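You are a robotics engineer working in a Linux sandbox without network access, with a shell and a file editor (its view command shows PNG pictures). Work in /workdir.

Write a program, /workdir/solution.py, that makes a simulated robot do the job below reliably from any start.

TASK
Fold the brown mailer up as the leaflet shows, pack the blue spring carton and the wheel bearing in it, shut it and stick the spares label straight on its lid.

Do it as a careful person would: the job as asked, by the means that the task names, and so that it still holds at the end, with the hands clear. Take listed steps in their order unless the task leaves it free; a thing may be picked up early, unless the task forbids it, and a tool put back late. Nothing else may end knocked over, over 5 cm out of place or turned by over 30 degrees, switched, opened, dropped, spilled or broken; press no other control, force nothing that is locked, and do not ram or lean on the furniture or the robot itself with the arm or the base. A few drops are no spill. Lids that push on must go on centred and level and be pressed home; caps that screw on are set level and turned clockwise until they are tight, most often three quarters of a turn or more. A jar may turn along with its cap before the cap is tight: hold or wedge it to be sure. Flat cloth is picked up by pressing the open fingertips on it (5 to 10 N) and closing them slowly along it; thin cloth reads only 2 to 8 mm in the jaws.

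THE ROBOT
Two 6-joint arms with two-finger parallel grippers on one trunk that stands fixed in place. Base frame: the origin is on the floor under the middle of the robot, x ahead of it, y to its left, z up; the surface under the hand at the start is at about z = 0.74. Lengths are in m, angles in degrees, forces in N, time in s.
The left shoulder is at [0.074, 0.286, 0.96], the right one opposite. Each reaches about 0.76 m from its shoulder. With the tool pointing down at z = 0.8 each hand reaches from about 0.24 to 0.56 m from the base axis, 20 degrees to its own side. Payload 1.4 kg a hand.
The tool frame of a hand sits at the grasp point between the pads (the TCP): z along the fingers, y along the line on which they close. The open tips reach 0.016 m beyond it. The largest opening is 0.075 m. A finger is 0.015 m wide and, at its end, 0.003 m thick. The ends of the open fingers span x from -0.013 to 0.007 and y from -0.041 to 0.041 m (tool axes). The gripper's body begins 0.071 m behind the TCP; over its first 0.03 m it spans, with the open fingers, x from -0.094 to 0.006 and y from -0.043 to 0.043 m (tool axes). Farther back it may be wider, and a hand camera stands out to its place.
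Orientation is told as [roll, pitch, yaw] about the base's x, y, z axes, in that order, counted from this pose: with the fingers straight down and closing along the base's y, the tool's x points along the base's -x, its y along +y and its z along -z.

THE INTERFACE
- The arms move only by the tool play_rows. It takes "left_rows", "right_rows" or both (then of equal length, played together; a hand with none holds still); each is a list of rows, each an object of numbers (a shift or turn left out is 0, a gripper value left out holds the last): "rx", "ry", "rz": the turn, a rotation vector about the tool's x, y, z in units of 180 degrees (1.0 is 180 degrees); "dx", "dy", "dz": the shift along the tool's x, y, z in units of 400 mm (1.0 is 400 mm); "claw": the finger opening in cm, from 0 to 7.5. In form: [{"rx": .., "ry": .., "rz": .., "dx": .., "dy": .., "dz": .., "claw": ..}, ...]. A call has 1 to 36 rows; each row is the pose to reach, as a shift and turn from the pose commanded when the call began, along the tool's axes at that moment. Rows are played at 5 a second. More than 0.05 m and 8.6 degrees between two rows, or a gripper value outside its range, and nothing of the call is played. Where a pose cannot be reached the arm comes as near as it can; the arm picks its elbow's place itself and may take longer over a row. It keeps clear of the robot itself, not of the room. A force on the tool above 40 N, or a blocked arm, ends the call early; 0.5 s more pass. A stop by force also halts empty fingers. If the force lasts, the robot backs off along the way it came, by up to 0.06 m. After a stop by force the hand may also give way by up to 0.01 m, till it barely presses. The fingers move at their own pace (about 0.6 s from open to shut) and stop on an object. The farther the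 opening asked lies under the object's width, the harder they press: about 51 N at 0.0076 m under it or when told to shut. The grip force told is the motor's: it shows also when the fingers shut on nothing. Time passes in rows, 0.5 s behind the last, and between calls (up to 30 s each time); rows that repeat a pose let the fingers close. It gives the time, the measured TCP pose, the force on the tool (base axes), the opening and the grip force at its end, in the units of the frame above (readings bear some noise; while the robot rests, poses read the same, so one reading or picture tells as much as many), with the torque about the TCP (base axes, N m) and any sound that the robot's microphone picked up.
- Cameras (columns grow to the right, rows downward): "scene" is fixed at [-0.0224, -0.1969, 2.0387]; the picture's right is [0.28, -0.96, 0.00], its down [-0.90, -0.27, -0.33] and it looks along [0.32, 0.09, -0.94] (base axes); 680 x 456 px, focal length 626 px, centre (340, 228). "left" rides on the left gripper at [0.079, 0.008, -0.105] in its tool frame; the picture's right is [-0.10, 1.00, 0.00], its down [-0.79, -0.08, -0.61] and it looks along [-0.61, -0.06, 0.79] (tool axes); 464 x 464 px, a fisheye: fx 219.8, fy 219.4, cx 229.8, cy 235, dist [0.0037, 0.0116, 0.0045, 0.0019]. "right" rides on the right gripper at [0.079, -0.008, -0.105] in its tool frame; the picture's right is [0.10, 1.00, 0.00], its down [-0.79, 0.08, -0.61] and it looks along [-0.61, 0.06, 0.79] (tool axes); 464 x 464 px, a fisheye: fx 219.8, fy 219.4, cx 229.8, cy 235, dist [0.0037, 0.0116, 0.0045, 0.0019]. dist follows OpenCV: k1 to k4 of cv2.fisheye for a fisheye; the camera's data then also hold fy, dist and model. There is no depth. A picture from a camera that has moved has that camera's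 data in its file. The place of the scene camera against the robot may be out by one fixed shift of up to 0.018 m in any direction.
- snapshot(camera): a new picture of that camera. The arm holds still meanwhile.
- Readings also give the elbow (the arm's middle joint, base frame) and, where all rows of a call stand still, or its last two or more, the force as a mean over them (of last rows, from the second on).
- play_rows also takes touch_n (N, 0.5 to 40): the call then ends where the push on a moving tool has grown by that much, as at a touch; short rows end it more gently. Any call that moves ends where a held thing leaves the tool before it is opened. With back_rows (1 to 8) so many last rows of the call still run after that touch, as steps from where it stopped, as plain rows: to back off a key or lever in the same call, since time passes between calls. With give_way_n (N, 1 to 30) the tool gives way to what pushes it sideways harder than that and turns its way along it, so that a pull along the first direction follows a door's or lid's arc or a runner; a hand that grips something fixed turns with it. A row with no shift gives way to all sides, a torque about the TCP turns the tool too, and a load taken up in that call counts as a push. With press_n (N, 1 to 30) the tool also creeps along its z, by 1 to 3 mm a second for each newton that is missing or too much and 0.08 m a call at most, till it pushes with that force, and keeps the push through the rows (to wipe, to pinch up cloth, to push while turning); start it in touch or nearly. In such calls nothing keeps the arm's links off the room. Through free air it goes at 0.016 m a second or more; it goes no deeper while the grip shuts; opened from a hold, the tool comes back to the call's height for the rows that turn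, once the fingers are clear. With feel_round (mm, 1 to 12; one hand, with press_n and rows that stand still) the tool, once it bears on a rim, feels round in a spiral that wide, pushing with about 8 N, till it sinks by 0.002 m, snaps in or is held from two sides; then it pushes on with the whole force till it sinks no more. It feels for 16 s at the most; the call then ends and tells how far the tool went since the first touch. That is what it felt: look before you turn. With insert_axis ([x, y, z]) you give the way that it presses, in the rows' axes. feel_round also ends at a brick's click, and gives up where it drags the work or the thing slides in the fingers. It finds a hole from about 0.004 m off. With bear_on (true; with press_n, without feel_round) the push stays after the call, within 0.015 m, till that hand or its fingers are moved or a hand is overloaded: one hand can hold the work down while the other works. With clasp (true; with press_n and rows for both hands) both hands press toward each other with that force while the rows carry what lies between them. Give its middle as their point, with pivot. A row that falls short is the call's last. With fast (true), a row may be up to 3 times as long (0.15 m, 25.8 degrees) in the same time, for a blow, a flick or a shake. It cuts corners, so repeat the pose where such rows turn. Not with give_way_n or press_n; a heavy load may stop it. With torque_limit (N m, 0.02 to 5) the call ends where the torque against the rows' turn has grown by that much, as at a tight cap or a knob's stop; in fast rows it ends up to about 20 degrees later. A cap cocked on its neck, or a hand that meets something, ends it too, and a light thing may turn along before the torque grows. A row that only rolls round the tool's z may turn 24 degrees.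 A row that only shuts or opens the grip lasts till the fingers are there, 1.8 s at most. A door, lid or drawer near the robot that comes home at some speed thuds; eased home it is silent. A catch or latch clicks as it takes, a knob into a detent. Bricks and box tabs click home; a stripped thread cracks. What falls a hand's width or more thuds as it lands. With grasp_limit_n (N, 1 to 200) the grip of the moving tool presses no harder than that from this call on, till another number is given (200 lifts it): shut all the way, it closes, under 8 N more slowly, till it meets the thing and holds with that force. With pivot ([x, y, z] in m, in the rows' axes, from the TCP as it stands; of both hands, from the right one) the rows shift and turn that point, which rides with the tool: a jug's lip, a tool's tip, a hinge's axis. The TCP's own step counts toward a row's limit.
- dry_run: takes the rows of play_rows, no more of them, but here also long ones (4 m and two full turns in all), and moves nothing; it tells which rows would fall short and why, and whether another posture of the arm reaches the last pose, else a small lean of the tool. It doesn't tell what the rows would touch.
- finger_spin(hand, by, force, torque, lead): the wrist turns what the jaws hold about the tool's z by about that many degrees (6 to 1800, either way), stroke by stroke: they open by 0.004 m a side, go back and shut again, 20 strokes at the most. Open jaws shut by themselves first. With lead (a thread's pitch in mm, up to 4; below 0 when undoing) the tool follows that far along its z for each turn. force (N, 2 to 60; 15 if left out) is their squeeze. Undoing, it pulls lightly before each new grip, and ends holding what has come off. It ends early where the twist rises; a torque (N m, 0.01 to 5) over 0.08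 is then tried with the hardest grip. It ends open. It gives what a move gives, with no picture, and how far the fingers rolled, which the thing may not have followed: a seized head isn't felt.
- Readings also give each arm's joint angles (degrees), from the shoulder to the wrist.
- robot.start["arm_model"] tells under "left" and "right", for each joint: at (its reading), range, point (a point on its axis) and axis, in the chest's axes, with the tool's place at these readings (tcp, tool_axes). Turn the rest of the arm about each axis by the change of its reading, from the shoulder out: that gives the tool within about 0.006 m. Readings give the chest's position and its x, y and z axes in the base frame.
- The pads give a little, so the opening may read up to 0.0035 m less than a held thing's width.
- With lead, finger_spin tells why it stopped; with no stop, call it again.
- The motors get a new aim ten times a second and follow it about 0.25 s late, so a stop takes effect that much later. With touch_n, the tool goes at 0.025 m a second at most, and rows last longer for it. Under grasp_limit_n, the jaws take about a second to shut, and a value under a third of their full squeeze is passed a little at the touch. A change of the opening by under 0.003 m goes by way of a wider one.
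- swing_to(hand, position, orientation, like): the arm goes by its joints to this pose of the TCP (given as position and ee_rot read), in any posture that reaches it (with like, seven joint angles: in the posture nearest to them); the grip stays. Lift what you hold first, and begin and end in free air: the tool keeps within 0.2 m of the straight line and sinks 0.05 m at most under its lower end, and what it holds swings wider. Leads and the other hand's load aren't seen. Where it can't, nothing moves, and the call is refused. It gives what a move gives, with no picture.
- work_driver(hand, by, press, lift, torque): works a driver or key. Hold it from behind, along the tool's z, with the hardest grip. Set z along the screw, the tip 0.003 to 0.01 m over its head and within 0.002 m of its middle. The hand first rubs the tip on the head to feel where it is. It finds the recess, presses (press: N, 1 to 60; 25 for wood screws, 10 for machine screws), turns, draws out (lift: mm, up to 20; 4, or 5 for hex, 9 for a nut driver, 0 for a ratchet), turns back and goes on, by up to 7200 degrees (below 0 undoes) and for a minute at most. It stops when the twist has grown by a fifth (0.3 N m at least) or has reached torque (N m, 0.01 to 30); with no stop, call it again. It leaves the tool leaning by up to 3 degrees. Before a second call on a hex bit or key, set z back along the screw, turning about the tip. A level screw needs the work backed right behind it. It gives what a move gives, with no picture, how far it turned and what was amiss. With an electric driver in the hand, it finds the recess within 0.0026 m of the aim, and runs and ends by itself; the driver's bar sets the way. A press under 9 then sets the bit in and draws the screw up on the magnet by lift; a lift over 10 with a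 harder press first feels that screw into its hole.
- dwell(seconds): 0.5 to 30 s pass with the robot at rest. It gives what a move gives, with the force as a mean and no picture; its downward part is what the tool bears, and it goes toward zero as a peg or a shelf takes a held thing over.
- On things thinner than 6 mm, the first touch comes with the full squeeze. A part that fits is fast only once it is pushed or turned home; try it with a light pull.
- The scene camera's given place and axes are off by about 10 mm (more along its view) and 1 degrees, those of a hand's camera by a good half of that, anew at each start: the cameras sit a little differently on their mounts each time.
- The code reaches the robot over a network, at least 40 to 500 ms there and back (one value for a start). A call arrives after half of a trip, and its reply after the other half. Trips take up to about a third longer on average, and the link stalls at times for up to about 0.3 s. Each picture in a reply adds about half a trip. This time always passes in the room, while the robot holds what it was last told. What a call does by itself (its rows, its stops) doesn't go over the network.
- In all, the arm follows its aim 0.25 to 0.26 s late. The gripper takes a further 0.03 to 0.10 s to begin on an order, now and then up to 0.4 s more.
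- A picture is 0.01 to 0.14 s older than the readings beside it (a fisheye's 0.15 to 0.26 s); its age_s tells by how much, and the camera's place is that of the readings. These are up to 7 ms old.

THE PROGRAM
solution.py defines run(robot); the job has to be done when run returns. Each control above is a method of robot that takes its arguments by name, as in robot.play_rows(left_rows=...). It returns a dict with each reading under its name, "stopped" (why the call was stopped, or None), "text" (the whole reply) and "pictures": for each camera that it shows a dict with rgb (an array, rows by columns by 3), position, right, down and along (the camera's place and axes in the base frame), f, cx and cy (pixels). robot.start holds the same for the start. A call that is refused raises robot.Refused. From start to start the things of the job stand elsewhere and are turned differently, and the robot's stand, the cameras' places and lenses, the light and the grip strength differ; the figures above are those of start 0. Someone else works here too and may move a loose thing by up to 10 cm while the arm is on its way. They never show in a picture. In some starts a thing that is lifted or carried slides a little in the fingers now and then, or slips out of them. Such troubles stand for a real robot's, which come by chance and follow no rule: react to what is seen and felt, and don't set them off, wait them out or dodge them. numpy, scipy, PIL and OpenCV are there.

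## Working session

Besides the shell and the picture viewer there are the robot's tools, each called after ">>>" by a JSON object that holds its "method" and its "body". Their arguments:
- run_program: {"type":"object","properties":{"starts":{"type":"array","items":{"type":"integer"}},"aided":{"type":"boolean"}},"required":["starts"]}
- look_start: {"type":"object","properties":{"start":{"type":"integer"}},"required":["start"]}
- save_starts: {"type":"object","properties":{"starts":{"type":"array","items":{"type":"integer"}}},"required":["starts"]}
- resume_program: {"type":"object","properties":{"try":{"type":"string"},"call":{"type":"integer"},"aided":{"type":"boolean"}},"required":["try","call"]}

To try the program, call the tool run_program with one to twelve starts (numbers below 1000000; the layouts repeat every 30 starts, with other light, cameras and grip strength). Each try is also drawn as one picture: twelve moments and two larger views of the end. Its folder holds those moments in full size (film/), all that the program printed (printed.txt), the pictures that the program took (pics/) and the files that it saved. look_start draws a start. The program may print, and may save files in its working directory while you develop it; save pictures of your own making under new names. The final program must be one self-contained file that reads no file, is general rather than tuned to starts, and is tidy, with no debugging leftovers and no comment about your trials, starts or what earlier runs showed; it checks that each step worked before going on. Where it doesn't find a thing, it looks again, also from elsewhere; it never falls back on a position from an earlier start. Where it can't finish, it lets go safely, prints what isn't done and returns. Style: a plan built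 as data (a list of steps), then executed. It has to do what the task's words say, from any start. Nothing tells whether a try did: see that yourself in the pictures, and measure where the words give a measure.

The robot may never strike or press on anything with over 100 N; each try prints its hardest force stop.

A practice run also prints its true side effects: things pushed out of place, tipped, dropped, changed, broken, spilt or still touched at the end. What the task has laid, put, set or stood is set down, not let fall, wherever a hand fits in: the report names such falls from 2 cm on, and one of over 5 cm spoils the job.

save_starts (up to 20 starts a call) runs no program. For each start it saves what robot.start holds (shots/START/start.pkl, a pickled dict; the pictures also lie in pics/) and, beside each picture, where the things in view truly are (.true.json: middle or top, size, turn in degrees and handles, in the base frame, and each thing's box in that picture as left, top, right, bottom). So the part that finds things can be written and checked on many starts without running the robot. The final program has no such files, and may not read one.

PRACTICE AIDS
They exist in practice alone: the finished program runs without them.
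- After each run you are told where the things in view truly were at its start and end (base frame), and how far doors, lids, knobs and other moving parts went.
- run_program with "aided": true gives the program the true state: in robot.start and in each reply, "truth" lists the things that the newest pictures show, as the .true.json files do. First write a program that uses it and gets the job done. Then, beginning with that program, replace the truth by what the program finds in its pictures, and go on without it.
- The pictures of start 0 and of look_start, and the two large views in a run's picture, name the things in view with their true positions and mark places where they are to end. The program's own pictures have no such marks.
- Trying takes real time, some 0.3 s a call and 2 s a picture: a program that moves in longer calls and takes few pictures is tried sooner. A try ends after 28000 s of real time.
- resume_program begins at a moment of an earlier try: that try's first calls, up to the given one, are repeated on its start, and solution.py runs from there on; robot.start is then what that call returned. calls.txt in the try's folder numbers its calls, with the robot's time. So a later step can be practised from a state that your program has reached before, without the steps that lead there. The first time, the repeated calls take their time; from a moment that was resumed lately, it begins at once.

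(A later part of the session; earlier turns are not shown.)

```bash
cd /workdir && cat src/close.py src/lab.py
```

```text
# ---------------------------------------------- packing, shutting and labelling

PACKING_PLACES = [(x, y, yaw) for y in (0.03, 0.01, 0.055) for x in (0.425, 0.41, 0.44) for yaw in (-87, -83, -91)]
SHUTTING, PROPPING = Stance("right", "back wall", -1, -38, 0), Stance("left", "back wall", -1, 39, -10)
WING_BEND = 168.0
DABS = ((-8, 24), (0, 2), (0, -17), (0, -36), (-20, -36), (20, -36), (20, 36), (-20, 36))
DAB_YAWS = {"right": (-20, -45, 10), "left": (195, 220, 165)}
SHUT = {"back wall": 90, "lid": 90, "tuck flap": 88, "left lid wing": 90, "right lid wing": 90}

LabelWay = namedtuple("LabelWay", "stance take lay yaw")


def lid_hold(side, lag):
    """The tuck flap taken from one side, which leaves the other side's wing free."""
    return Stance(side, "tuck flap", SIGN[side], 56, 52, lag)


def packed_pose(box, name, yaw, across):
    """Where an item lies in the mailer, when the hand that has it in this grip points toward the lid."""
    return box @ frame(turn(UP, 90 - yaw), (across, 0.005, CARD + ITEMS[name][2] / 2))


class Job(Tray):
    """Filling the mailer, shutting it and sticking the label on."""

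    def closing_margin(self, box, least):
        """The room for all that follows the side walls, with the mailer at this place."""
        def wing(side):
            stance = lid_hold(other(side), 33 if side == "left" else settled(FLAP_BEND))
            spots = [holding(box, stance, 6), handle(box, stance, back=55, claw=56)]
            spots = spots + self.flap_path(box, stance)[-1:] if side == "left" else assuming(spots, {"left lid wing": UPRIGHT})
            return self.worst(least, lambda: self.margin(stance.side, spots, None, least), lambda: self.wing_way(box, side, stance, least)[1])

        wings = {f"{side} lid wing": UPRIGHT for side in SIDES}
        shutting = assuming([straddling(box, SHUTTING, *state) for state in ((86, 2, 52, 56, 100, 18), (89, 30, 74, 56, 100), (90, 50, 107))]
                            + [on_lid(box, SHUTTING, 90, 90, 60, 0, 7)], wings)
        propping = assuming([backing(box, PROPPING, 22, 45), backing(box, PROPPING, 14, 0, 8)], shutting[1].folds)
        packing = [Spot(packed_pose(box, name, 0, PACKED[name]) @ grip_on(name, 0, PACK_PITCH), claw=0.047, box=box) for name in ITEMS]
        return self.worst(least, lambda: self.fits([box]), lambda: (self.on_table(box[:3, 3]) - 0.06, "table's edge"),
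                          lambda: min(self.reach("left", spot)[0] for spot in packing),
                          lambda: self.margin("right", [holding(box, HOLDS["left"], 6), *shutting], None, least),
                          lambda: self.margin("left", propping, self.balls_at("right", shutting[1]), least),
                          lambda: wing("left"), lambda: wing("right"), lambda: self.label_way(box, least)[1])

    def present_for_packing(self):
        with self.without(*ITEMS):
            goal = need(self.choose([placed(*p) for p in PACKING_PLACES], self.closing_margin, 0.008, -0.005),
                        "there is no room to shut the mailer")
        self.hold(HOLDS["left"])
        self.shift_box(goal)
        self.let_go()
        self.park("right")
        self.places["packing"] = goal

    def is_packed(self, name):
        """Whether an item lies on the mailer's floor, clear of where the wings and the tuck flap go."""
        outline = carry(inverse(self.world.box()) @ self.things[name].pose, LOOKS[name].parts[0][0])
        return (np.abs(outline[:, :2] - (0, 0.004)) < (0.075, 0.054)).all()

    def pack(self, name):
        def goal(height=0.0):
            return raised(packed_pose(self.world.box(), name, grip[0], across), height)

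        def clearance(across):
            middle = packed_pose(box, name, 0, across)[None, :3, 3]
            return min([0.036] + [self.things[item].distance(middle)[0] for item in inside])

        box, inside = self.world.box(), [item for item in ITEMS if item != name and self.is_packed(item)]
        across = max((PACKED[name], -PACKED[name], 0.04, -0.04), key=clearance)
        with self.without(*inside):
            grip = self.grip_for(name, (PACK_PITCH,), lambda yaw: [packed_pose(box, name, yaw, across)])
        if grip is None:
            self.move_aside(name)
            return
        outside = (np.abs(carry(inverse(box), self.things[name].pose[:3, 3])[:2]) > (0.09, 0.056)).any()
        self.park("right")
        self.take(name, grip_on(name, *grip))
        if outside:
            self.bring(frame(None, box[:3, :3] @ (-0.16 - across, -0.035, 0)) @ goal(CARRY_HEIGHT))
            self.move("left", [self.shifted("left", 74 - CARRY_HEIGHT), Spot(frame(None, -0.04 * box[:3, 1]) @ goal(74) @ self.load.grip)], rest=2)
            self.check_load()
            self.look("left")
            self.move("left", [Spot(goal(70) @ self.load.grip)], 0.015, rest=0)
        self.set_down(goal())
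        self.move("left", [self.shifted("left", 25), Spot(frame(None, -0.04 * box[:3, 1]) @ goal(85) @ grip_on(name, *grip))], 0.015)
        self.things[name] = Block(name, goal())
        if not self.see(name, self.look("left")):
            self.search(name)

    def inspect_contents(self):
        """See from above that both items lie in the mailer; from then on they go with it."""
        self.park("left")
        shot = self.look("scene")
        for name in ITEMS:
            self.see(name, shot)
            if not self.is_packed(name):
                raise Fail(f"the {name} isn't in the mailer")
        self.finished.update(ITEMS)
        self.things = {name: thing for name, thing in self.things.items() if name not in ITEMS}

    def wing_way(self, box, side, stance, least=-1.0):
        def judge(stick, least):
            return self.margin(side, self.sweep_path(box, f"{side} lid wing", stick, WING_BEND), mate, least)

        mate = self.balls_at(stance.side, holding(box, stance))
        return self.choose(STICKS["lid wing"], judge, 0.017, least), self.chosen

    def fold_wing(self, side):
        self.hold(lid_hold(other(side), self.world.fold("tuck flap")))
        self.sweep(side, f"{side} lid wing", self.wing_way(self.world.box(), side, self.holder)[0], WING_BEND, 2.4, 3)

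    def flap_path(self, box, stance):
        return [handle(box, stance, UPRIGHT, (0, -6), lag, np.interp(lag, (40, FLAP_BEND), (0, -14))) for lag in steps(stance.lag, FLAP_BEND, 8)]

    def bend_flap(self):
        """Bend the tuck flap over, so that it stays about half way."""
        self.hold(lid_hold("right", self.world.fold("tuck flap")))
        self.park("left")
        self.move("right", self.flap_path(self.held_box, self.holder), 0.015, rest=4)
        self.check_hold()
        self.holder = self.holder._replace(lag=settled(FLAP_BEND))
        self.move("right", [handle(self.held_box, self.holder, UPRIGHT, (0, -6), lid=8)], 0.015)
        self.let_go()
        self.inspect("right", "tuck flap")

    def lid_state(self):
        return [self.world.fold(name) for name in ("back wall", "lid", "tuck flap")]

    def guide(self, lead, *states):
        """Take the lid and its tuck flap through these states with the right hand, and see where they have got to."""
        lead = self.trace("right", [straddling(self.world.box(), SHUTTING, *state) for state in states], lead)
        self.expect(dict(zip(("back wall", "lid", "tuck flap"), states[-1])), 4)
        self.look("right")
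        return lead

    def shut(self):
        """Lower the lid with one fingertip on it and one on its tuck flap, curling the flap in behind the front wall."""
        if self.holder:
            self.let_go()
        self.park("left")
        self.arrive("right", lambda: straddling(self.world.box(), SHUTTING, *self.lid_state(), 56, 100, 18))
        wall, lid, flap = self.lid_state()
        lead = self.guide(np.zeros(3), (wall, lid, flap, 56, 100, 3),
                          *((89, max(angle, lid), flap + more, 56, 100) for angle, more in ((8, 12), (16, 18), (30, 22))))
        self.prop_back()
        lead = self.guide(lead, (90, 40, 76, 56, 100))
        lead = self.guide(lead, (90, 44, 80), (90, 46, 94), (90, 48, 107), (90, 50, 107))
        for flap in (108, 111, 114):
            if self.stands("tuck flap", 103):
                break
            lead = self.guide(lead, (90, 50, flap))
        self.guide(lead, (90, 58, 107), (90, 66, 106), (90, 71, 104))
        self.press_lid()

    def prop_back(self):
        """Stand the left hand behind the mailer, so that it can't slide away."""
        self.arrive("left", lambda: backing(self.world.box(), PROPPING, 22, 45))
        box = self.world.box()
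        self.move("left", [backing(box, PROPPING, 12, 12), backing(box, PROPPING, 0, 8)], 0.012, rest=1)
        self.move("left", [backing(box, PROPPING), backing(box, PROPPING, 0, 0, 8)], 0.005, 2.5, 2)

    def press_lid(self):
        box = self.world.box()
        self.move("right", [on_lid(box, SHUTTING, 72, 100, TUCK_GAP, 0, 2), on_lid(box, SHUTTING, 73, 90, 60, 0, 2)], 0.006, 3, 2)
        self.move("right", [on_lid(box, SHUTTING, a, 90, 60, 0, 3) for a in (80, 86, 90)], 0.006, 3, 2)
        self.move("right", [on_lid(box, SHUTTING, 90, 90, 60, 0, 7)], 0.006, 3, 2)
        self.move("right", [on_lid(box, SHUTTING, 90, 90, 60), on_lid(box, SHUTTING, 90, 95, 60, 50)], 0.012, rest=2)
        self.move("left", [backing(box, PROPPING), backing(box, PROPPING, 12, 12), backing(box, PROPPING, 22, 70)], 0.015)
        self.expect({"back wall": 90, "lid": 90, "tuck flap": 88}, 3)
        self.world.loosen_box(0.003, 1.5)
        for side in SIDES:
            self.park(side)
        self.inspect("scene", "lid")

    def label_way(self, box, least=0.002):
        """How one hand can both take the label and lay it on the mailer, and how the other one dabs it."""
        def on_box(spots):
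            for spot in spots:
                spot.box = box
            return assuming(spots, SHUT)

        @cache
        def taking(stance, lean):
            return (1.0, "") if self.label else self.margin(stance.side, Tab(self.things["feeder"].pose, stance).taking(lean), None, least)

        @cache
        def laying(stance, lean):
            return self.margin(stance.side, on_box(Tab(goal, stance).laying(lean)), None, least)

        def judge(way, least):
            side = way.stance.side
            dabs = on_box([dabbing(goal, way.yaw, *DABS[0], height, 5 * (height == 0)) for height in (0, 25)])
            return self.worst(least, lambda: taking(way.stance, way.take), lambda: laying(way.stance, way.lay), lambda: self.margin(
                other(side), dabs, self.balls_at(side, Tab(goal, way.stance).laying(way.lay)[2]), least))

        goal = box @ frame(None, LABEL_PLACE)
        stances = [self.label] if self.label else self.stances("label", (0, 15, -15, 30, -30, 45, -45, 60, -60), sides=SIDES[::-1])
        ways = [LabelWay(stance, *leans, yaw) for leans in ((54, 52), (46, 52), (46, 44), (36, 52), (36, 44), (28, 52), (36, 36))
                for stance in stances for yaw in DAB_YAWS[stance.side]]
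        return self.choose(ways, judge, 0.008, least), self.chosen

    def label_goal(self):
        return self.world.box() @ frame(None, LABEL_PLACE)

    def has_label(self):
        return self.label is not None or "label" in self.finished

    def take_label(self):
        """Pinch the label's free end and pull it off the feeder."""
        def spots():
            return Tab(self.things["feeder"].pose, way.stance).taking(way.take)

        way = need(self.label_way(self.world.box(), -0.004)[0], "no hand can carry the label to the lid")
        side = way.stance.side
        self.park(other(side))
        self.arrive(side, lambda: spots()[0], "feeder")
        self.move(side, spots()[:3], 0.006, rest=2)
        self.move(side, spots()[3:4], rest=5, grasp_limit_n=200)
        self.move(side, spots()[4:], 0.008)
        self.label = way.stance
        self.go(side, Tab(self.label_goal(), way.stance).laying(way.lay)[0])
        shot = self.look("scene")
        if sample(shot.evidence("dark"), shot.project(carry(self.things["feeder"].pose, disc(0.02, 0)))[None]).mean() < -0.4:
            self.label = None

    def stick_label(self):
        """Lay the label on the lid, set it straight, and dab it down with the other hand."""
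        def spots():
            return Tab(self.label_goal() @ correction, way.stance).laying(way.lay)

        def dab(place, height, press=0.0):
            return dabbing(self.label_goal(), way.yaw, *place, height, press)

        way, correction = need(self.label_way(self.world.box(), -0.01)[0], "no hand can lay the label on the lid"), frame()
        side, mate = way.stance.side, other(way.stance.side)
        self.arrive(side, lambda: spots()[0])
        self.move(side, spots()[:3], 0.008, rest=2)
        for _ in range(2):
            found = locate(self.look(side), LOOKS["label's far half"], self.label_goal(), 0.025)
            if found.agreement < 0.7 or np.less(apart(found.pose, self.label_goal()), (0.0025, 2)).all():
                break
            correction = inverse(found.pose) @ self.label_goal() @ correction
            self.move(side, spots()[1:3], 0.008, rest=2)
        self.arrive(mate, lambda: dab(DABS[0], 35))
        self.move(mate, [dab(DABS[0], 10)], 0.012, rest=0)
        self.move(mate, [dab(DABS[0], 0), dab(DABS[0], 0, 5)], 0.004, rest=3)
        self.insist(side, spots()[3:4], rest=4)
        self.insist(side, spots()[4:], 0.006, rest=0)
        self.label = None
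        self.finished.add("label")
        self.park(side)
        self.move(mate, [dab(DABS[0], 0), dab(DABS[0], 15)], 0.012, rest=0)
        self.dab_down(mate, DAB_YAWS[side])

    def dab_down(self, side, yaws):
        goal = self.label_goal()
        yaw = self.choose(yaws, lambda yaw, least: self.margin(side, [dabbing(goal, yaw, *p, 0, 5) for p in DABS], None, least), 0.02, -1)
        for place in DABS[1:]:
            self.move(side, [dabbing(goal, yaw, *place, 14)], 0.012, rest=0)
            self.move(side, [dabbing(goal, yaw, *place, 0), dabbing(goal, yaw, *place, 0, 5)], 0.005, rest=2)
            self.move(side, [dabbing(goal, yaw, *place, 0), dabbing(goal, yaw, *place, 12)], 0.012, rest=0)
        self.move(side, [self.shifted(side, 30)])
        self.park(side)

    def inspect_label(self):
        found = locate(self.look("scene"), LOOKS["label"], self.label_goal(), 0.03)
        if found.agreement > 0.7 and np.less(apart(found.pose, self.label_goal()), (0.015, 6)).all():
            self.finished.add("inspection")


import os, pickle, re, sys
START = int(re.search(r'start(\d+)', os.getcwd()).group(1)) if re.search(r'start(\d+)', os.getcwd()) else 0
V = START // 30
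L, R = SIDES
TOE = (0.005, 0, TIP)
def cs(a): return np.cos(np.radians(a)), np.sin(np.radians(a))
def brief(o):
    if hasattr(o, 'shape'): return '(%.2f %.2f %.0f)' % (*o[:2, 3], heading(o)) if o.shape == (4, 4) else o
    return '(' + ' '.join(str(brief(k)) for k in o) + ')' if isinstance(o, tuple) else o
class Spy:
    def __init__(s, robot, lab): s.r, s.lab, s.start, s.Refused = robot, lab, robot.start, robot.Refused
    def __getattr__(s, name):
        def call(**kw):
            s.lab.save(); r = getattr(s.r, name)(**kw); s.lab.n += 1
            if name != 'dry_run': s.lab.log(name, r)
            if 'truth' in r: s.lab.truth = {t['name']: t for t in r['truth']}
            return r
        return call
class Lab(Job):
    def __init__(s, robot, resume=None):
        s.n = s.clicks = 0; s.truth = {}; s.held = set(); s.feed = False; s.strict = 0
        if resume:
            run, n = resume; d = '/workdir/runs/%s/' % run; f = open(d + 'states.pkl', 'rb'); s.first = pickle.load(open(d + 'log.pkl', 'rb'))
            while True:
                d = pickle.load(f)
                if d['n'] == n: break
            s.world = World(s.first); s.world.__dict__.update({k: d[k] for k in ('x', 'cov', 'last_seen')})
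            s.holder = d.get('holder') and Stance(*d['holder']); s.held_box = d.get('held_box'); s.aim, s.n, s.reply = d['aim'], d['n'], d['reply']; s.things = {k: Block(k, v[0]) for k, v in d['things'].items()}; s.__dict__.update({'finished': set(), 'places': {}, 'station': None, **d.get('more', {})}); s.load = d.get('load') and Load(*d['load']); s.label = d.get('label') and Stance(*d['label']); s.whites = {k: s.__dict__.get('whites', {}).get(k, np.full(3, 255.0)) for k in (*SIDES, 'scene')}
            s.truth = {t['name']: t for t in s.reply.get('truth', [])}
        else:
            super().__init__(robot); s.first = robot.start
            s.truth = {t['name']: t for t in robot.start.get('truth', [])}
        s.robot = Spy(robot, s); s.log('start', s.first)
    def save(s):
        w = s.world
        with open('states.pkl', 'ab') as f: pickle.dump(dict(more={k: v for k, v in s.__dict__.items() if k in ('whites', 'station', 'finished', 'places', 'clicks', 'stage')}, load=s.load and tuple(s.load), label=s.label and tuple(s.label), holder=s.holder and tuple(s.holder), held_box=s.held_box, x=w.x, cov=w.cov, last_seen=w.last_seen, aim=s.aim, n=s.n, reply={k: v for k, v in s.reply.items() if k != 'pictures'}, things={k: (b.pose, b.size) for k, b in s.things.items()}), f)
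        s.saved = 1
    def log(s, what, r):
        d = dict(r); d.update(what=what, n=s.n)
        with open('log.pkl', 'ab') as f: pickle.dump(d, f)
    def note(s, *a):
        with open('notes.txt', 'a') as f: print(' '.join(' '.join(map(str, (s.n, *a))).split()).replace('[ ', '['), file=f)
    def ang(s, name):
        t = s.truth.get('brown mailer ' + name)
        return t['now'] if t else s.world.fold(name)
    def true_box(s):
        m = s.truth.get('brown mailer')
        if not m: return None
        A, B = [0j], [complex(*m['centre'][:2])]
        for n, p in (('front wall', (0, -56.5)), ('back wall', (0, 56.5)), ('left outer wall', (-93.3, 0)), ('right outer wall', (93.3, 0))):
            t = s.truth.get('brown mailer ' + n)
            if t: A.append(complex(*p) / 1000); B.append(complex(*t['pivot'][:2]))
        A, B = np.array(A), np.array(B); z = ((B - B.mean()) * np.conj(A - A.mean())).sum() + 0.008 * np.exp(1j * np.radians(m['yaw'])); z /= abs(z); o = B.mean() - z * A.mean()
        return o.real, o.imag, np.degrees(np.angle(z))
    def take_truth(s, force=False):
        w = s.world; b = s.true_box()
        for n in BLANK.names[1:]:
            if 'brown mailer ' + n in s.truth: w.put_fold(n, s.ang(n), 0.3)
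        if b and (force or np.hypot(*(w.x[PART['box']][:2] - b[:2])) > 0.002 or abs(wrap(w.x[PART['box']][5] - b[2])) > 1): w.put_box(*b, 0.001, 0.4)
        for k, n in (('carton', 'blue spring carton'), ('bearing', 'wheel bearing')):
            if n in s.truth and k not in s.held: t = s.truth[n]; s.things[k] = Block(k, frame(turn(UP, t['yaw']), t['centre']))
    def heed(s, r, aims):
        for k in r:
            if 'reach' in k or 'stopped ' in k: s.note('!!', k[:10], r[k][:60])
        if r['stopped']: s.why = r['stopped']
        return super().heed(r, aims)
    def play(s, paths, rest=1, tag=None, **kw):
        s.why = s.why if sys._getframe(1).f_code.co_name == 'heed' else ''; ok = super().play(paths, rest, **kw)
        f = sys._getframe(1)
        while f.f_code.co_name in ('move', 'slow', 'both', 'insist'): f = f.f_back
        if f.f_code.co_name != 'travel': tag = tag or f.f_code.co_name[:7]
        if s.feed: s.take_truth()
        if tag or not ok: s.state(tag, list(paths))
        if not ok and s.strict > 1 and 'held thing' not in s.why: raise Fail('short')
        return ok
    def move(s, side, spots, *a, **kw):
        m = s.margin(side, spots, s.balls(other(side)))
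        if m[0] < 0.001: s.note('TIGHT', side[0], '%.0f' % (m[0] * 1000), m[1], sys._getframe(1).f_code.co_name)
        if m[0] < -0.004 and ('joint' in m[1] or 'stretch' in m[1]) and s.strict: raise Fail('reach')
        return super().move(side, spots, *a, **kw)
    def choose(s, options, *a, **kw):
        o = super().choose(options, *a, **kw); f = sys._getframe(1); names = []
        while f: names.append(f.f_code.co_name); f = f.f_back
        if 'choose' not in names and 'goals' not in names and (o is not None or names[0] != 'next_push'): s.note('chose', names[0], '' if names[0] in ('next_push', 'drag_way') else brief(o), '%.0f %s' % (s.chosen[0] * 1000, s.chosen[1]))
        return o
    def see(s, name, shot, *a):
        ok = super().see(name, shot, *a); t = s.truth.get({'carton': 'blue spring carton', 'bearing': 'wheel bearing', 'feeder': 'spares label'}.get(name))
        if ok and t: P = s.things[name].pose; s.note('see', name, shot.camera[0], ((P[:2, 3] - t['centre'][:2]) * 1000).round(), '' if name == 'bearing' else '%.0f' % ((heading(P) - t['yaw'] + 90) % 180 - 90))
        else: s.note('see', name, shot.camera[0], brief(s.things[name].pose) if ok else 'NO')
        return ok
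    def bring(s, pose):
        g = s.load.grip; super().bring(pose); s.note('regrip', (1000 * (inverse(g) @ s.load.grip)[:3, 3]).round())
    def dwell(s, t): super().dwell(t); s.state('dwell')
    def state(s, tag, sides=()):
        r, o, b = s.reply, [], inverse(s.world.box())
        for side in sides:
            o.append(side[0].upper() + str((carry(b @ s.tool(side), TOE) * 1000).round(0).astype(int)) + 'g%.0f/%.0f' % (r[side + '_finger_gap'] * 1000, r[side + '_gripper_force'])
                     + 'F' + str((b[:3, :3] @ r.get(side + '_mean force', r[side + '_contact_force'])).round(0).astype(int)))
        seen = s.__dict__.setdefault('told', {})
        for n in BLANK.names[1:]:
            a = s.ang(n)
            if abs(a - seen.get(n, 0)) > 1.4: o.append('%s=%.0f' % (''.join(w[0] for w in n.split()), a)); seen[n] = a
        t = s.true_box()
        if t and (np.abs(np.subtract(t, seen.get('box', (0, 0, 0))) * (1000, 1000, 1.5)) > 2).any(): o.append('box %.0f %.0f %.0f' % (t[0] * 1000, t[1] * 1000, t[2])); seen['box'] = t
        if s.truth.get('brown mailer', {}).get('tilt', 0) > 1: o.append('tilt%d' % s.truth['brown mailer']['tilt'])
        for k in r:
            if 'sound' in k or 'heard' in k: o.append(str(r[k])[:60])
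        s.note(tag, *o)
    def shoot(s, side):
        sh = super().shoot(side)
        if s.feed: s.take_truth()
        s.before = s.world.x.copy(); return sh
    def look(s, side):
        sh = super().look(side); w = s.world; o = []
        if side in SIDES:
            d = [(inverse(w.box(v)) @ w.true_tool(side, sh.joints, v, True))[:3, 3] for v in (s.before, w.x)]; o.append(((d[1] - d[0]) * 1000).round(0).astype(int))
        if not s.feed and s.truth:
            t = s.true_box(); v = w.x[PART['box']]
            if t: o.append('dbox %.0f %.0f %.1f' % ((v[0] - t[0]) * 1000, (v[1] - t[1]) * 1000, wrap(v[5] - t[2])))
            o += ['%s%+.0f' % (''.join(k[0] for k in n.split()), w.fold(n) - s.ang(n)) for n in BLANK.names[1:] if abs(w.fold(n) - s.ang(n)) > 3.5]
        s.note('look', side[0], sh.fit.count, '%.2f %.0f' % (sh.fit.share, sh.fit.surprise), '' if sh.found else 'LOST', *o)
        return sh
    def slow(s, side, spots, step=0.005, swing=2.5, **kw): return s.move(side, spots, step, swing, **kw)
    def both(s, a, b, step=0.03, swing=7, **kw): return s.play({L: s.path(L, a, step, swing), R: s.path(R, b, step, swing)}, **kw)
    def up(s, side, dz, claw=None, back=0):
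        T = s.tool(side); return Spot(frame(None, (dz * UP - back * T[:3, 2]) / 1000) @ T, claw=None if claw is None else claw / 1000)
def force_of(x, side, point=TOE):
    ch = x.world.chains[side]; q = x.joints(side); T, J = ch.jacobian(q); tau = np.radians(x.aim[side] - q) * STIFFNESS
    A = J[:3].T + np.cross(J[3:].T, T[:3, :3] @ point); W = 1 / np.array([.4, .6, .5, .08, .06, .06])
    return (x.world.box()[:3, :3].T @ np.linalg.lstsq(A * W[:, None], tau * W, rcond=None)[0]).round(1)
_complete = complete
def complete(x, stage):
    x.stage = PLAN.index(stage) if stage in PLAN else -1
    if x.stage >= globals().get('STOP', 99): raise SystemExit
    return _complete(x, stage)
def job(x): execute(x, PLAN[x.__dict__.get('stage', 0):])
def run(robot):
    global print
    import traceback, builtins
    x = Lab(robot, RESUME(START) if 'RESUME' in globals() else None)
    print = lambda *a, **k: builtins.print(*a, **k) if k else x.note('##', 't%.0f' % x.reply['t'], *a)
    try: job(x)
    except SystemExit: pass
    except Fail as e: x.note('FAIL', e)
    except Exception: x.note('CRASH', traceback.format_exc()[-900:])
    x.look('scene'); x.state('end'); x.save(); lt(x, 'end')
def lt(x,tag):
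    x.shoot(R if tag in('in','shut','pull','laid') else 'scene' if tag=='end' else L); t=x.truth.get('spares label')
    if t: x.note('  L',tag,(carry(inverse(x.world.box()),t['centre'])*1000).round(),'yaw',round(wrap(t['yaw']-heading(x.world.box())),1),{k:v for k,v in t.items() if k not in('name','box','size','centre','yaw')})
Lab.lt=lt
```

```bash
cd /workdir && sed -n '1,400p' runs/042_start7/notes.txt | awk '$1>=45 && $1<=135' | cut -c1-170
```

```text
45 put L[-551 101 56]g56/0F[0 1 0]
46 see bearing l NO
46 chose pick_up_way None 10 none
46 ## t78 push the blank within reach
46 chose pick_up_way None 10 none
46 chose next_push 21 full stretch
49 look r 86 0.99 7 [5 0 -6] dbox -3 -1 0.0
50 push_bl R[-173 73 1]g0/42F[-3 3 5]
51 push_bl R[-137 -106 3]g0/42F[0 3 4] box 292 -45 -65
52 push_bl R[-133 -111 35]g0/42F[1 1 0] box 290 -48 -63
53 push_bl R[-132 -111 101]g0/41F[0 0 -1]
54 look r 93 0.98 1 [-7 -8 -2] dbox -5 6 -0.5
54 chose pick_up_way None 10 none
54 chose next_push 34 full stretch
57 look l 73 0.99 11 [-7 3 -5] dbox -12 1 -0.2
58 push_bl L[172 -71 0]g0/44F[-3 1 1]
59 push_bl L[183 143 0]g0/45F[-5 -2 1] box 360 -11 -28
60 push_bl L[186 134 32]g0/45F[-5 -1 1]
61 push_bl L[185 133 98]g0/44F[-4 -1 -2]
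62 look l 57 0.98 2 [17 -2 2] dbox -14 -4 0.1
62 chose pick_up_way None 10 none
62 chose next_push 39 softness
64 look l 102 0.97 3 [-2 -1 0] dbox -12 -2 -0.1
65 push_bl L[138 144 -1]g0/44F[1 1 1]
66 push_bl L[102 177 -1]g0/44F[3 -2 1] box 357 -1 -22
67 push_bl L[100 176 35]g0/45F[0 0 -4]
68 push_bl L[97 176 101]g0/44F[0 0 -1]
69 look l 108 0.99 1 [-4 4 1] dbox -10 -0 -0.3
69 chose pick_up_way (left tuck flap 1 -15 0 0.0) 22 softness
69 chose drag_way 20 full stretch
69 chose pick_up_way (left tuck flap 1 -15 0 0.0) 22 softness
69 chose drag_way 20 full stretch
69 ## t144 pick the tuck flap up
69 chose pick_up_way (left tuck flap 1 -15 0 0.0) 22 softness
71 look l 109 0.99 3 [2 1 0] dbox -11 -1 -0.0
72 prise L[-3 249 -2]g74/0F[2 -1 19]
73 prise L[-3 248 -2]g67/10F[0 -1 18]
74 prise L[-4 239 2]g42/0F[3 0 16] box 359 5 -21
75 prise L[-5 228 2]g20/0F[2 0 14] box 360 8 -21
76 prise L[-13 224 38]g74/0F[1 1 -1] box 358 2 -21
77 look l 113 0.98 2 [2 -1 0] dbox -12 -3 -0.1
79 look l 113 0.99 4 [0 -2 0] dbox -12 -1 0.1
80 prise L[-3 249 -2]g74/0F[0 -1 20]
81 prise L[-3 249 -2]g66/12F[1 0 19]
82 prise L[-4 237 2]g31/0F[2 0 18] box 359 8 -21
83 prise L[-11 237 39]g74/0F[1 0 0] box 358 4 -21
84 look l 105 0.95 2 [0 -1 0] dbox -13 -2 0.0
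86 look l 109 0.99 2 [0 -1 0] dbox -13 -1 0.2
87 prise L[-6 251 -2]g74/0F[-1 -2 20]
88 prise L[-6 249 -2]g66/12F[2 -1 20] box 359 6 -21
89 prise L[-6 243 3]g52/0F[2 0 18]
90 prise L[-6 233 6]g32/0F[1 0 16] box 360 10 -21
91 prise L[-13 227 41]g74/0F[0 0 0] box 358 5 -21
92 look l 106 0.98 2 [0 -1 0] dbox -12 -2 -0.0
94 look l 109 0.99 1 [0 -1 0] dbox -12 -1 0.0
95 prise L[-3 250 -2]g74/0F[1 -1 21]
96 prise L[-3 249 -2]g66/12F[2 0 19] box 359 7 -21
97 prise L[-4 240 3]g49/0F[2 -1 18]
98 prise L[-3 228 6]g28/0F[1 0 13]
99 prise L[-12 220 39]g74/0F[0 -1 0] box 358 5 -21
100 look l 105 0.98 2 [1 1 0] dbox -13 -2 0.3
100 ## t200 pick the tuck flap up
100 chose pick_up_way (left tuck flap 1 -15 0 0.0) 23 softness
102 look l 113 0.99 2 [0 -1 0] dbox -13 -1 0.4
103 prise L[-5 248 -2]g74/0F[0 -1 20]
104 prise L[-4 247 -2]g68/10F[0 -1 20]
105 prise L[-5 242 4]g56/0F[2 0 17] box 359 8 -21
106 prise L[-6 234 5]g33/0F[1 -1 13] box 360 11 -21
107 prise L[-14 228 42]g74/0F[0 1 -1] box 359 8 -21
108 look l 108 0.99 2 [1 -3 0] dbox -13 -1 0.4
110 look l 106 0.98 1 [0 -1 0] dbox -13 -0 0.5
111 prise L[-4 250 -2]g74/0F[-1 -2 21]
112 prise L[-4 248 -2]g67/11F[0 0 19]
113 prise L[-4 242 3]g53/0F[1 1 19] box 360 11 -21
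114 prise L[-4 234 6]g33/0F[3 0 16] box 361 13 -21
115 prise L[-13 229 41]g74/0F[0 0 -2]
116 look l 107 0.99 3 [1 -4 0] dbox -13 -1 0.0
118 look l 110 0.99 0 [0 0 0] dbox -13 -1 0.0
119 prise L[-6 250 -2]g74/0F[-1 -1 20]
120 prise L[-5 249 -2]g67/11F[1 0 19]
121 prise L[-6 242 3]g54/0F[1 0 18]
122 prise L[-7 233 6]g33/0F[-2 0 17] box 362 17 -20
123 prise L[-16 227 42]g74/0F[1 0 0] box 360 13 -20
124 look l 108 0.99 2 [0 -1 0] dbox -13 -1 0.0
126 look l 109 0.99 1 [0 -1 0] dbox -13 0 0.1
127 prise L[-6 250 -2]g74/0F[1 -2 20]
128 prise L[-5 249 -2]g67/12F[0 0 20] box 361 16 -20
129 prise L[-6 243 3]g53/0F[0 0 19]
130 prise L[-6 232 7]g33/0F[0 0 10] box 362 18 -20
131 prise L[-16 224 42]g74/0F[0 0 1]
132 look l 105 0.98 3 [0 -4 0] dbox -13 -1 0.1
132 ## t255 Trouble while trying to pick the tuck flap up: it didn't take
133 back_of L[-28 202 87]g74/0F[0 0 0]
135 look s 234 0.92 0 dbox -11 1 -0.1
```

```bash
cd /workdir && grep -n '##' runs/042_start1/notes.txt | cut -c1-100; awk '$1>=20 && $1<=100' runs/042_start1/notes.txt | cut -c1-150
```

```text
1:0 ## t0 find the things
12:16 ## t24 get the carton out of the way
27:28 ## t46 get the bearing out of the way
30:28 ## t46 push the blank within reach
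43:35 ## t72 pick the tuck flap up
74:68 ## t126 draw the blank to where there is room
85:75 ## t141 pick the front wall up
109:100 ## t184 stand the front wall up
119:110 ## t236 stand the back wall up
138:132 ## t326 bring the right side within reach
149:141 ## t344 fold the right front ear in
159:150 ## t363 fold the right back ear in
176:169 ## t403 crease the right side
182:174 ## t419 roll the right wall over the ears
208:199 ## t462 click the right wall's tabs home
212:202 ## t472 bring the left side within reach
224:214 ## t497 fold the left front ear in
232:222 ## t514 fold the left back ear in
240:230 ## t530 crease the left side
246:235 ## t544 roll the left wall over the ears
272:260 ## t584 click the left wall's tabs home
276:263 ## t593 bring the mailer to where it can be shut
283:269 ## t607 pack the carton
303:287 ## t639 pack the bearing
323:305 ## t670 see that both lie in the mailer
327:306 ## t670 fold the lid's left wing in
345:324 ## t702 bend the tuck flap
351:330 ## t714 fold the lid's right wing in
369:349 ## t748 shut the lid
399:382 ## t816 take the label
407:389 ## t830 stick the label on the lid
447:429 ## t908 see that the label sits straight
449:430 ## t908 The mailer is packed, shut and labelled.
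20 take L[-279 228 4]g44/31F[0 0 1]
21 take L[-280 224 34]g44/32F[0 1 -1]
23 look l 0 0.00 0 LOST [0 0 0] dbox -6 1 1.0
23 regrip [0. 0. 0.]
24 set_dow L[-408 277 17]g44/31F[0 0 1]
25 set_dow L[-409 274 5]g44/32F[1 -2 4]
26 set_dow L[-408 278 7]g54/0F[0 -2 0]
27 put L[-408 275 58]g54/0F[0 -1 -1]
28 see carton l [-15. 6.] 1
28 ## t46 get the bearing out of the way
28 chose grip_for (15 -35.0) 51 table
28 chose pick_up_way None 10 none
28 ## t46 push the blank within reach
28 chose pick_up_way None 10 none
28 chose next_push 39 softness
30 look l 59 0.98 1 [0 2 0] dbox -6 3 1.1
31 push_bl L[94 239 0]g0/37F[-1 -1 4]
32 push_bl L[-116 240 -1]g0/38F[4 2 4] box 339 61 -23
33 push_bl L[-112 239 35]g0/37F[0 0 -2]
34 push_bl L[-114 236 102]g0/37F[0 0 -2]
35 look l 108 0.97 1 [-1 17 0] dbox -5 1 1.3
35 chose pick_up_way (left tuck flap 1 -15 0 0.0) 20 softness
35 chose drag_way 29 full stretch
35 chose pick_up_way (left tuck flap 1 -15 0 0.0) 20 softness
35 chose drag_way 29 full stretch
35 ## t72 pick the tuck flap up
35 chose pick_up_way (left tuck flap 1 -15 0 0.0) 20 softness
37 look l 110 0.99 3 [2 0 -1] dbox -6 4 1.5
38 prise L[-5 249 -3]g74/0F[0 -1 19]
39 prise L[-5 249 -3]g66/12F[1 0 18] box 340 63 -23
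40 prise L[-5 245 3]g62/11F[4 3 15] tf=13
41 prise L[-4 245 8]g57/9F[2 4 15] tf=23
42 prise L[-12 240 46]g74/0F[-3 0 0] tf=5 box 340 60 -23
43 look l 88 0.97 0 [0 2 0] dbox -7 2 1.2
45 look l 90 0.99 5 [1 -2 0] dbox -8 3 1.5
46 prise L[-5 248 -3]g74/0F[1 -1 17]
47 prise L[-5 248 -3]g66/12F[2 1 18] box 341 63 -23
48 prise L[-6 245 2]g64/10F[4 2 19] tf=18
49 prise L[-5 244 9]g58/8F[2 3 17] tf=31
50 prise L[-12 238 45]g74/0F[0 0 -3] tf=9 box 340 61 -22
51 look l 90 0.98 3 [0 2 -1] dbox -10 1 1.1
53 look l 91 0.99 9 [1 -3 0] dbox -11 3 1.5
54 prise L[-6 247 -3]g74/0F[1 -3 18]
55 prise L[-4 247 -2]g65/13F[1 0 18] box 341 63 -22
56 prise L[-7 246 3]g61/10F[3 2 17] tf=23
57 prise L[-5 246 10]g49/10F[5 4 14] tf=36 box 340 61 -22
58 prise L[-13 237 46]g75/0F[1 1 0] tf=14 box 339 57 -22
59 look l 93 0.99 2 [1 2 0] dbox -10 3 1.5
61 look l 161 0.98 3 [0 0 -1] dbox -9 4 1.7
62 scoop L[-3 278 15]g31/0F[0 -1 0]
63 look l 156 0.96 4 [0 1 0] dbox -8 3 1.8
64 scoop L[-5 252 15]g31/0F[1 2 0] box 338 54 -22
65 scoop L[-4 255 29]g2/53F[-1 -2 0] l=3 tf=33 box 343 53 -21
66 scoop L[-6 236 37]g2/53F[1 1 3] l=0 tf=71 box 341 55 -21
67 scoop L[0 280 54]g36/0F[-1 -2 1] tf=34 box 343 57 -22
68 look l 179 0.96 1 [-1 -2 0] dbox -8 5 2.4
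68 ## t126 draw the blank to where there is room
68 chose drag_way 27 full stretch
70 look l 112 0.95 2 [0 0 -1] dbox -8 5 2.3
71 grasp L[-3 249 16]g30/0F[1 1 0]
72 grasp L[-3 248 19]g2/53F[0 2 0] tf=38
73 drag L[71 333 24]g2/54F[-1 -1 1] l=2 tf=44 box 442 111 -22
74 release L[-1 280 58]g36/0F[-1 -2 1] tf=36
75 look l 141 0.97 1 [-3 0 -1] dbox -9 9 1.9
75 chose back_way ((left tuck flap 1 -38 -30 0.0) (0 -32 40)) 18 right lid wing
75 chose front_way (left front wall -1 -25 0 0.0) 25 back wall
75 chose pick_up_way (left front wall -1 -15 -60 0.0) 17 joint 4
75 ## t141 pick the front wall up
75 chose pick_up_way (left front wall -1 -15 -60 0.0) 17 joint 4
77 look l 135 0.98 6 [1 3 -2] dbox -11 8 1.8
78 prise L[-64 -87 -1]g74/0F[2 3 20] l=-0
79 prise L[-64 -88 -1]g65/13F[1 0 19] box 441 108 -22
80 prise L[-66 -84 4]g64/13F[0 -2 21] fw=12
81 prise L[-66 -85 10]g58/9F[2 -3 15] fw=22
82 prise L[-74 -79 47]g74/0F[1 -1 0] fw=5
83 look l 134 0.99 0 [0 0 0] dbox -11 9 2.0
85 look l 138 0.99 4 [0 2 0] dbox -11 8 2.0
86 prise L[-66 -86 -1]g73/0F[0 3 20]
87 prise L[-65 -86 -1]g65/10F[1 1 20]
88 prise L[-67 -85 5]g60/14F[3 -3 21] fw=17
89 prise L[-67 -85 11]g56/12F[1 -3 13] fw=28
90 prise L[-74 -78 48]g74/0F[0 0 0] fw=7
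91 look l 133 0.99 1 [1 0 0] dbox -11 9 1.9
93 look l 191 0.97 5 [-2 1 -1] dbox -11 8 1.8
94 scoop L[-63 -113 17]g30/0F[-2 1 0]
95 look l 188 0.97 8 [0 -1 -1] dbox -11 8 1.8
96 scoop L[-65 -88 15]g30/0F[0 -2 0] box 444 116 -23
97 scoop L[-65 -89 31]g3/53F[0 0 0] fw=23 bw=3 box 447 121 -23 tilt3
98 scoop L[-65 -68 46]g3/53F[0 -1 5] fw=60 bw=0
99 scoop L[-60 -110 52]g36/0F[0 1 0] fw=28 box 447 118 -23
100 look l 176 0.98 3 [1 -12 0] dbox -13 8 1.6
100 ## t184 stand the front wall up
100 chose front_way (left front wall -1 -25 0 0.0) 25 back wall
```

```bash
cd /workdir && cat rs.py lg.py v/t24.py sub.py mk.sh; cat v/mock.py | head -70
```

```text
"""Restore the rig at a call of a run: x=at(run,n)"""
from env import *
exec(compile(open('/workdir/src/lab.py').read().split('def run(')[0],'lab','exec'))
def at(run,n):
    x=Lab.__new__(Lab); os.chdir('/workdir/v')
    Lab.log=lambda *a:None
    class Rb: start=None; Refused=Exception
    x.__init__(Rb(),(run,n)); os.chdir('/workdir'); return x
def near(x,side,k=4):
    c,r=x.balls(side)[0],RADII; d=BLANK.distances(x.world.panels(),c)-r; b=inverse(x.world.box())
    for i in np.argsort(d.min(1))[:k]:
        j=d[i].argmin(); loc=HAND_CENTRES[j]*1000 if j<len(HAND_CENTRES) else 'arm%d'%j
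        print('  ',BLANK.names[i],'%.0f'%(d[i,j]*1000),'ball',loc,'at',(carry(b,c[j])*1000).round())
import pickle,sys,glob,numpy as np
np.set_printoptions(suppress=True,linewidth=200,precision=4)
def load(d):
    if not d.startswith('runs/'): d='runs/'+d
    out=[]
    with open(d+'/log.pkl','rb') as f:
        while True:
            try: out.append(pickle.load(f))
            except EOFError: break
    return out
import sys; sys.path.insert(0,'/workdir')
from rs import *
def shot(run,n):
    x=at(run,n-1); d=[d for d in load(run) if d['n']==n][0]; cam=list(d['pictures'])[0]
    y=at(run,n); sh=Shot(d['pictures'][cam],cam,y.world); return y,y.prepare(sh)
if __name__=='__main__':
  ims=[]
  for run in ('041_start3','041_start11','041_start0','041_start9'):
    x,sh=shot(run,18); f=locate(sh,LOOKS['carton'],x.things['carton'].pose,.13); print(run,f.score,f.agreement,brief(f.pose),brief(x.things['carton'].pose),sh.white)
    ims.append((sh.evidence('blue')*127+128).astype('u1'))
    x,sh=shot(run,15); x=at(run,17); sh.pose=x.world.camera(sh)
    f=locate(sh,LOOKS['table']._replace(parts=[(p*(1,.3,1),w) for p,w in LOOKS['table'].parts]),placed(.42,.64,-90),(0,.13),0,1); print('  edge',f.pose[1,3],f.score,f.agreement)
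    f=locate(sh,LOOKS['table'],placed(.55,.64,-90),(0,.13),0,1); print('  edge',f.pose[1,3],f.score,f.agreement)
  cv2.imwrite('v/a.png',np.hstack(ims))
def sub(f,a,b):
    f='/workdir/src/'+f+'.py'; s=open(f).read(); assert s.count(a)==1,(f,a[:60],s.count(a)); open(f,'w').write(s.replace(a,b))
MODS="core tips mailer world sight find clear rig spots push moves opening job close plan lab"
cd /workdir; for m in $MODS "$@"; do cat src/$m.py; done > solution.py; python -m py_compile solution.py
"""Dry run of the plan with an ideal arm and no pictures: python v/mock.py first_stage starts..."""
import sys; sys.path.insert(0,'/workdir'); sys.path.insert(0,'/workdir/v')
from t19 import *
import env, traceback
class Robot:
    class Refused(Exception): pass
    def __init__(s,x): s.x=x; s.t=0; s.n=0
    def play_rows(s,**kw):
        x=s.x; r=dict(x.reply); r['stopped']=None; r.pop('heard',None); s.n+=1
        for side in SIDES:
            rows=kw.get(side+'_rows')
            if not rows: continue
            P=x.world.chains[side].forward(x.last[side])
            r[side+'_position']=P[:3,3]; r[side+'_ee_rot']=Rotation.from_matrix(P[:3,:3]@DOWN).as_euler('xyz',degrees=True)
            c=[b['claw'] for b in rows if 'claw' in b]; who={f.name for f in traceback.extract_stack()}
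            if c: r[side+'_finger_gap']=c[-1]/100 or (ITEMS['carton'][1] if 'take' in who else .065 if 'prise' in who else .009 if who&{'take_wall','pinch_side'} else .002)
            if 'latch_side' in who: r['heard']='click'
            r[side+'_gripper_force']=0
        s.t+=.2*len(kw.get('left_rows') or kw['right_rows'])+.8
        return r
    def dwell(s,seconds): s.t+=seconds; return s.x.reply
class M(Job):
    def command(s,side,spot,q=None):
        if q is None: s.last[side]=s.world.readings_for(side,spot.pose)
        return super().command(side,spot,q)
    def look(s,c): s.sh.found=True; return s.sh
    def shoot(s,c): return s.sh
    def inspect(s,*a): return s.sh
    def see(s,*a): return True
    def prise(s,st,r): super().prise(st,r); s.world.put_fold(st.name,9,1)
    def inspect_label(s): s.finished.add('inspection')
    def move(s,side,spots,*a,**k):
        m=s.margin(side,spots,s.balls(other(side)))
        if m[0]<-0.001 and ('joint' in m[1] or m[1] in('full stretch','other arm','trunk','wall','leaflet','feeder','softness')): s.out.append('%s:%s:%.0f %s'%(sys._getframe(1).f_code.co_name,side[0],m[0]*1000,m[1]))
        return super().move(side,spots,*a,**k)
def mock(s):
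    x=setup(s); x.__class__=M; x.last={}; x.out=[]; x.robot=Robot(x); S=pickle.load(open('shots/%d/start.pkl'%s,'rb')); x.sh=x.prepare(Shot(S['pictures']['scene'],'scene',x.world))
    x.sh.evidence=lambda c:np.ones(x.sh.light.shape,'f4')*(c=='dark')
    for k,n in (('carton','blue spring carton'),('bearing','wheel bearing')):
        t=x.truth.get(n); x.things[k]=Block(k,frame(turn(UP,t['yaw']),t['centre']) if t else frame(None,(.4,.5,.7485)))
    return x
if __name__=='__main__':
  for s in map(int,sys.argv[2:]):
    t0=time.time(); x=mock(s)
    env.print=lambda *a: x.out.append(' '.join(a)) if a[0][:4] in('Trou','Not ','The ') else None
    for k in SIDES: x.park(k)
    x.station=x.choose([placed(*p) for p in STATIONS],x.station_margin,.0125)
    env.execute(x,PLAN[1:-1]+[PLAN[-1][:-1]]); print(s,'%.0fs sim %.0f calls %d'%(time.time()-t0,x.robot.t,x.robot.n),*[o[:110] for o in x.out],sep=' | ',flush=True)
```

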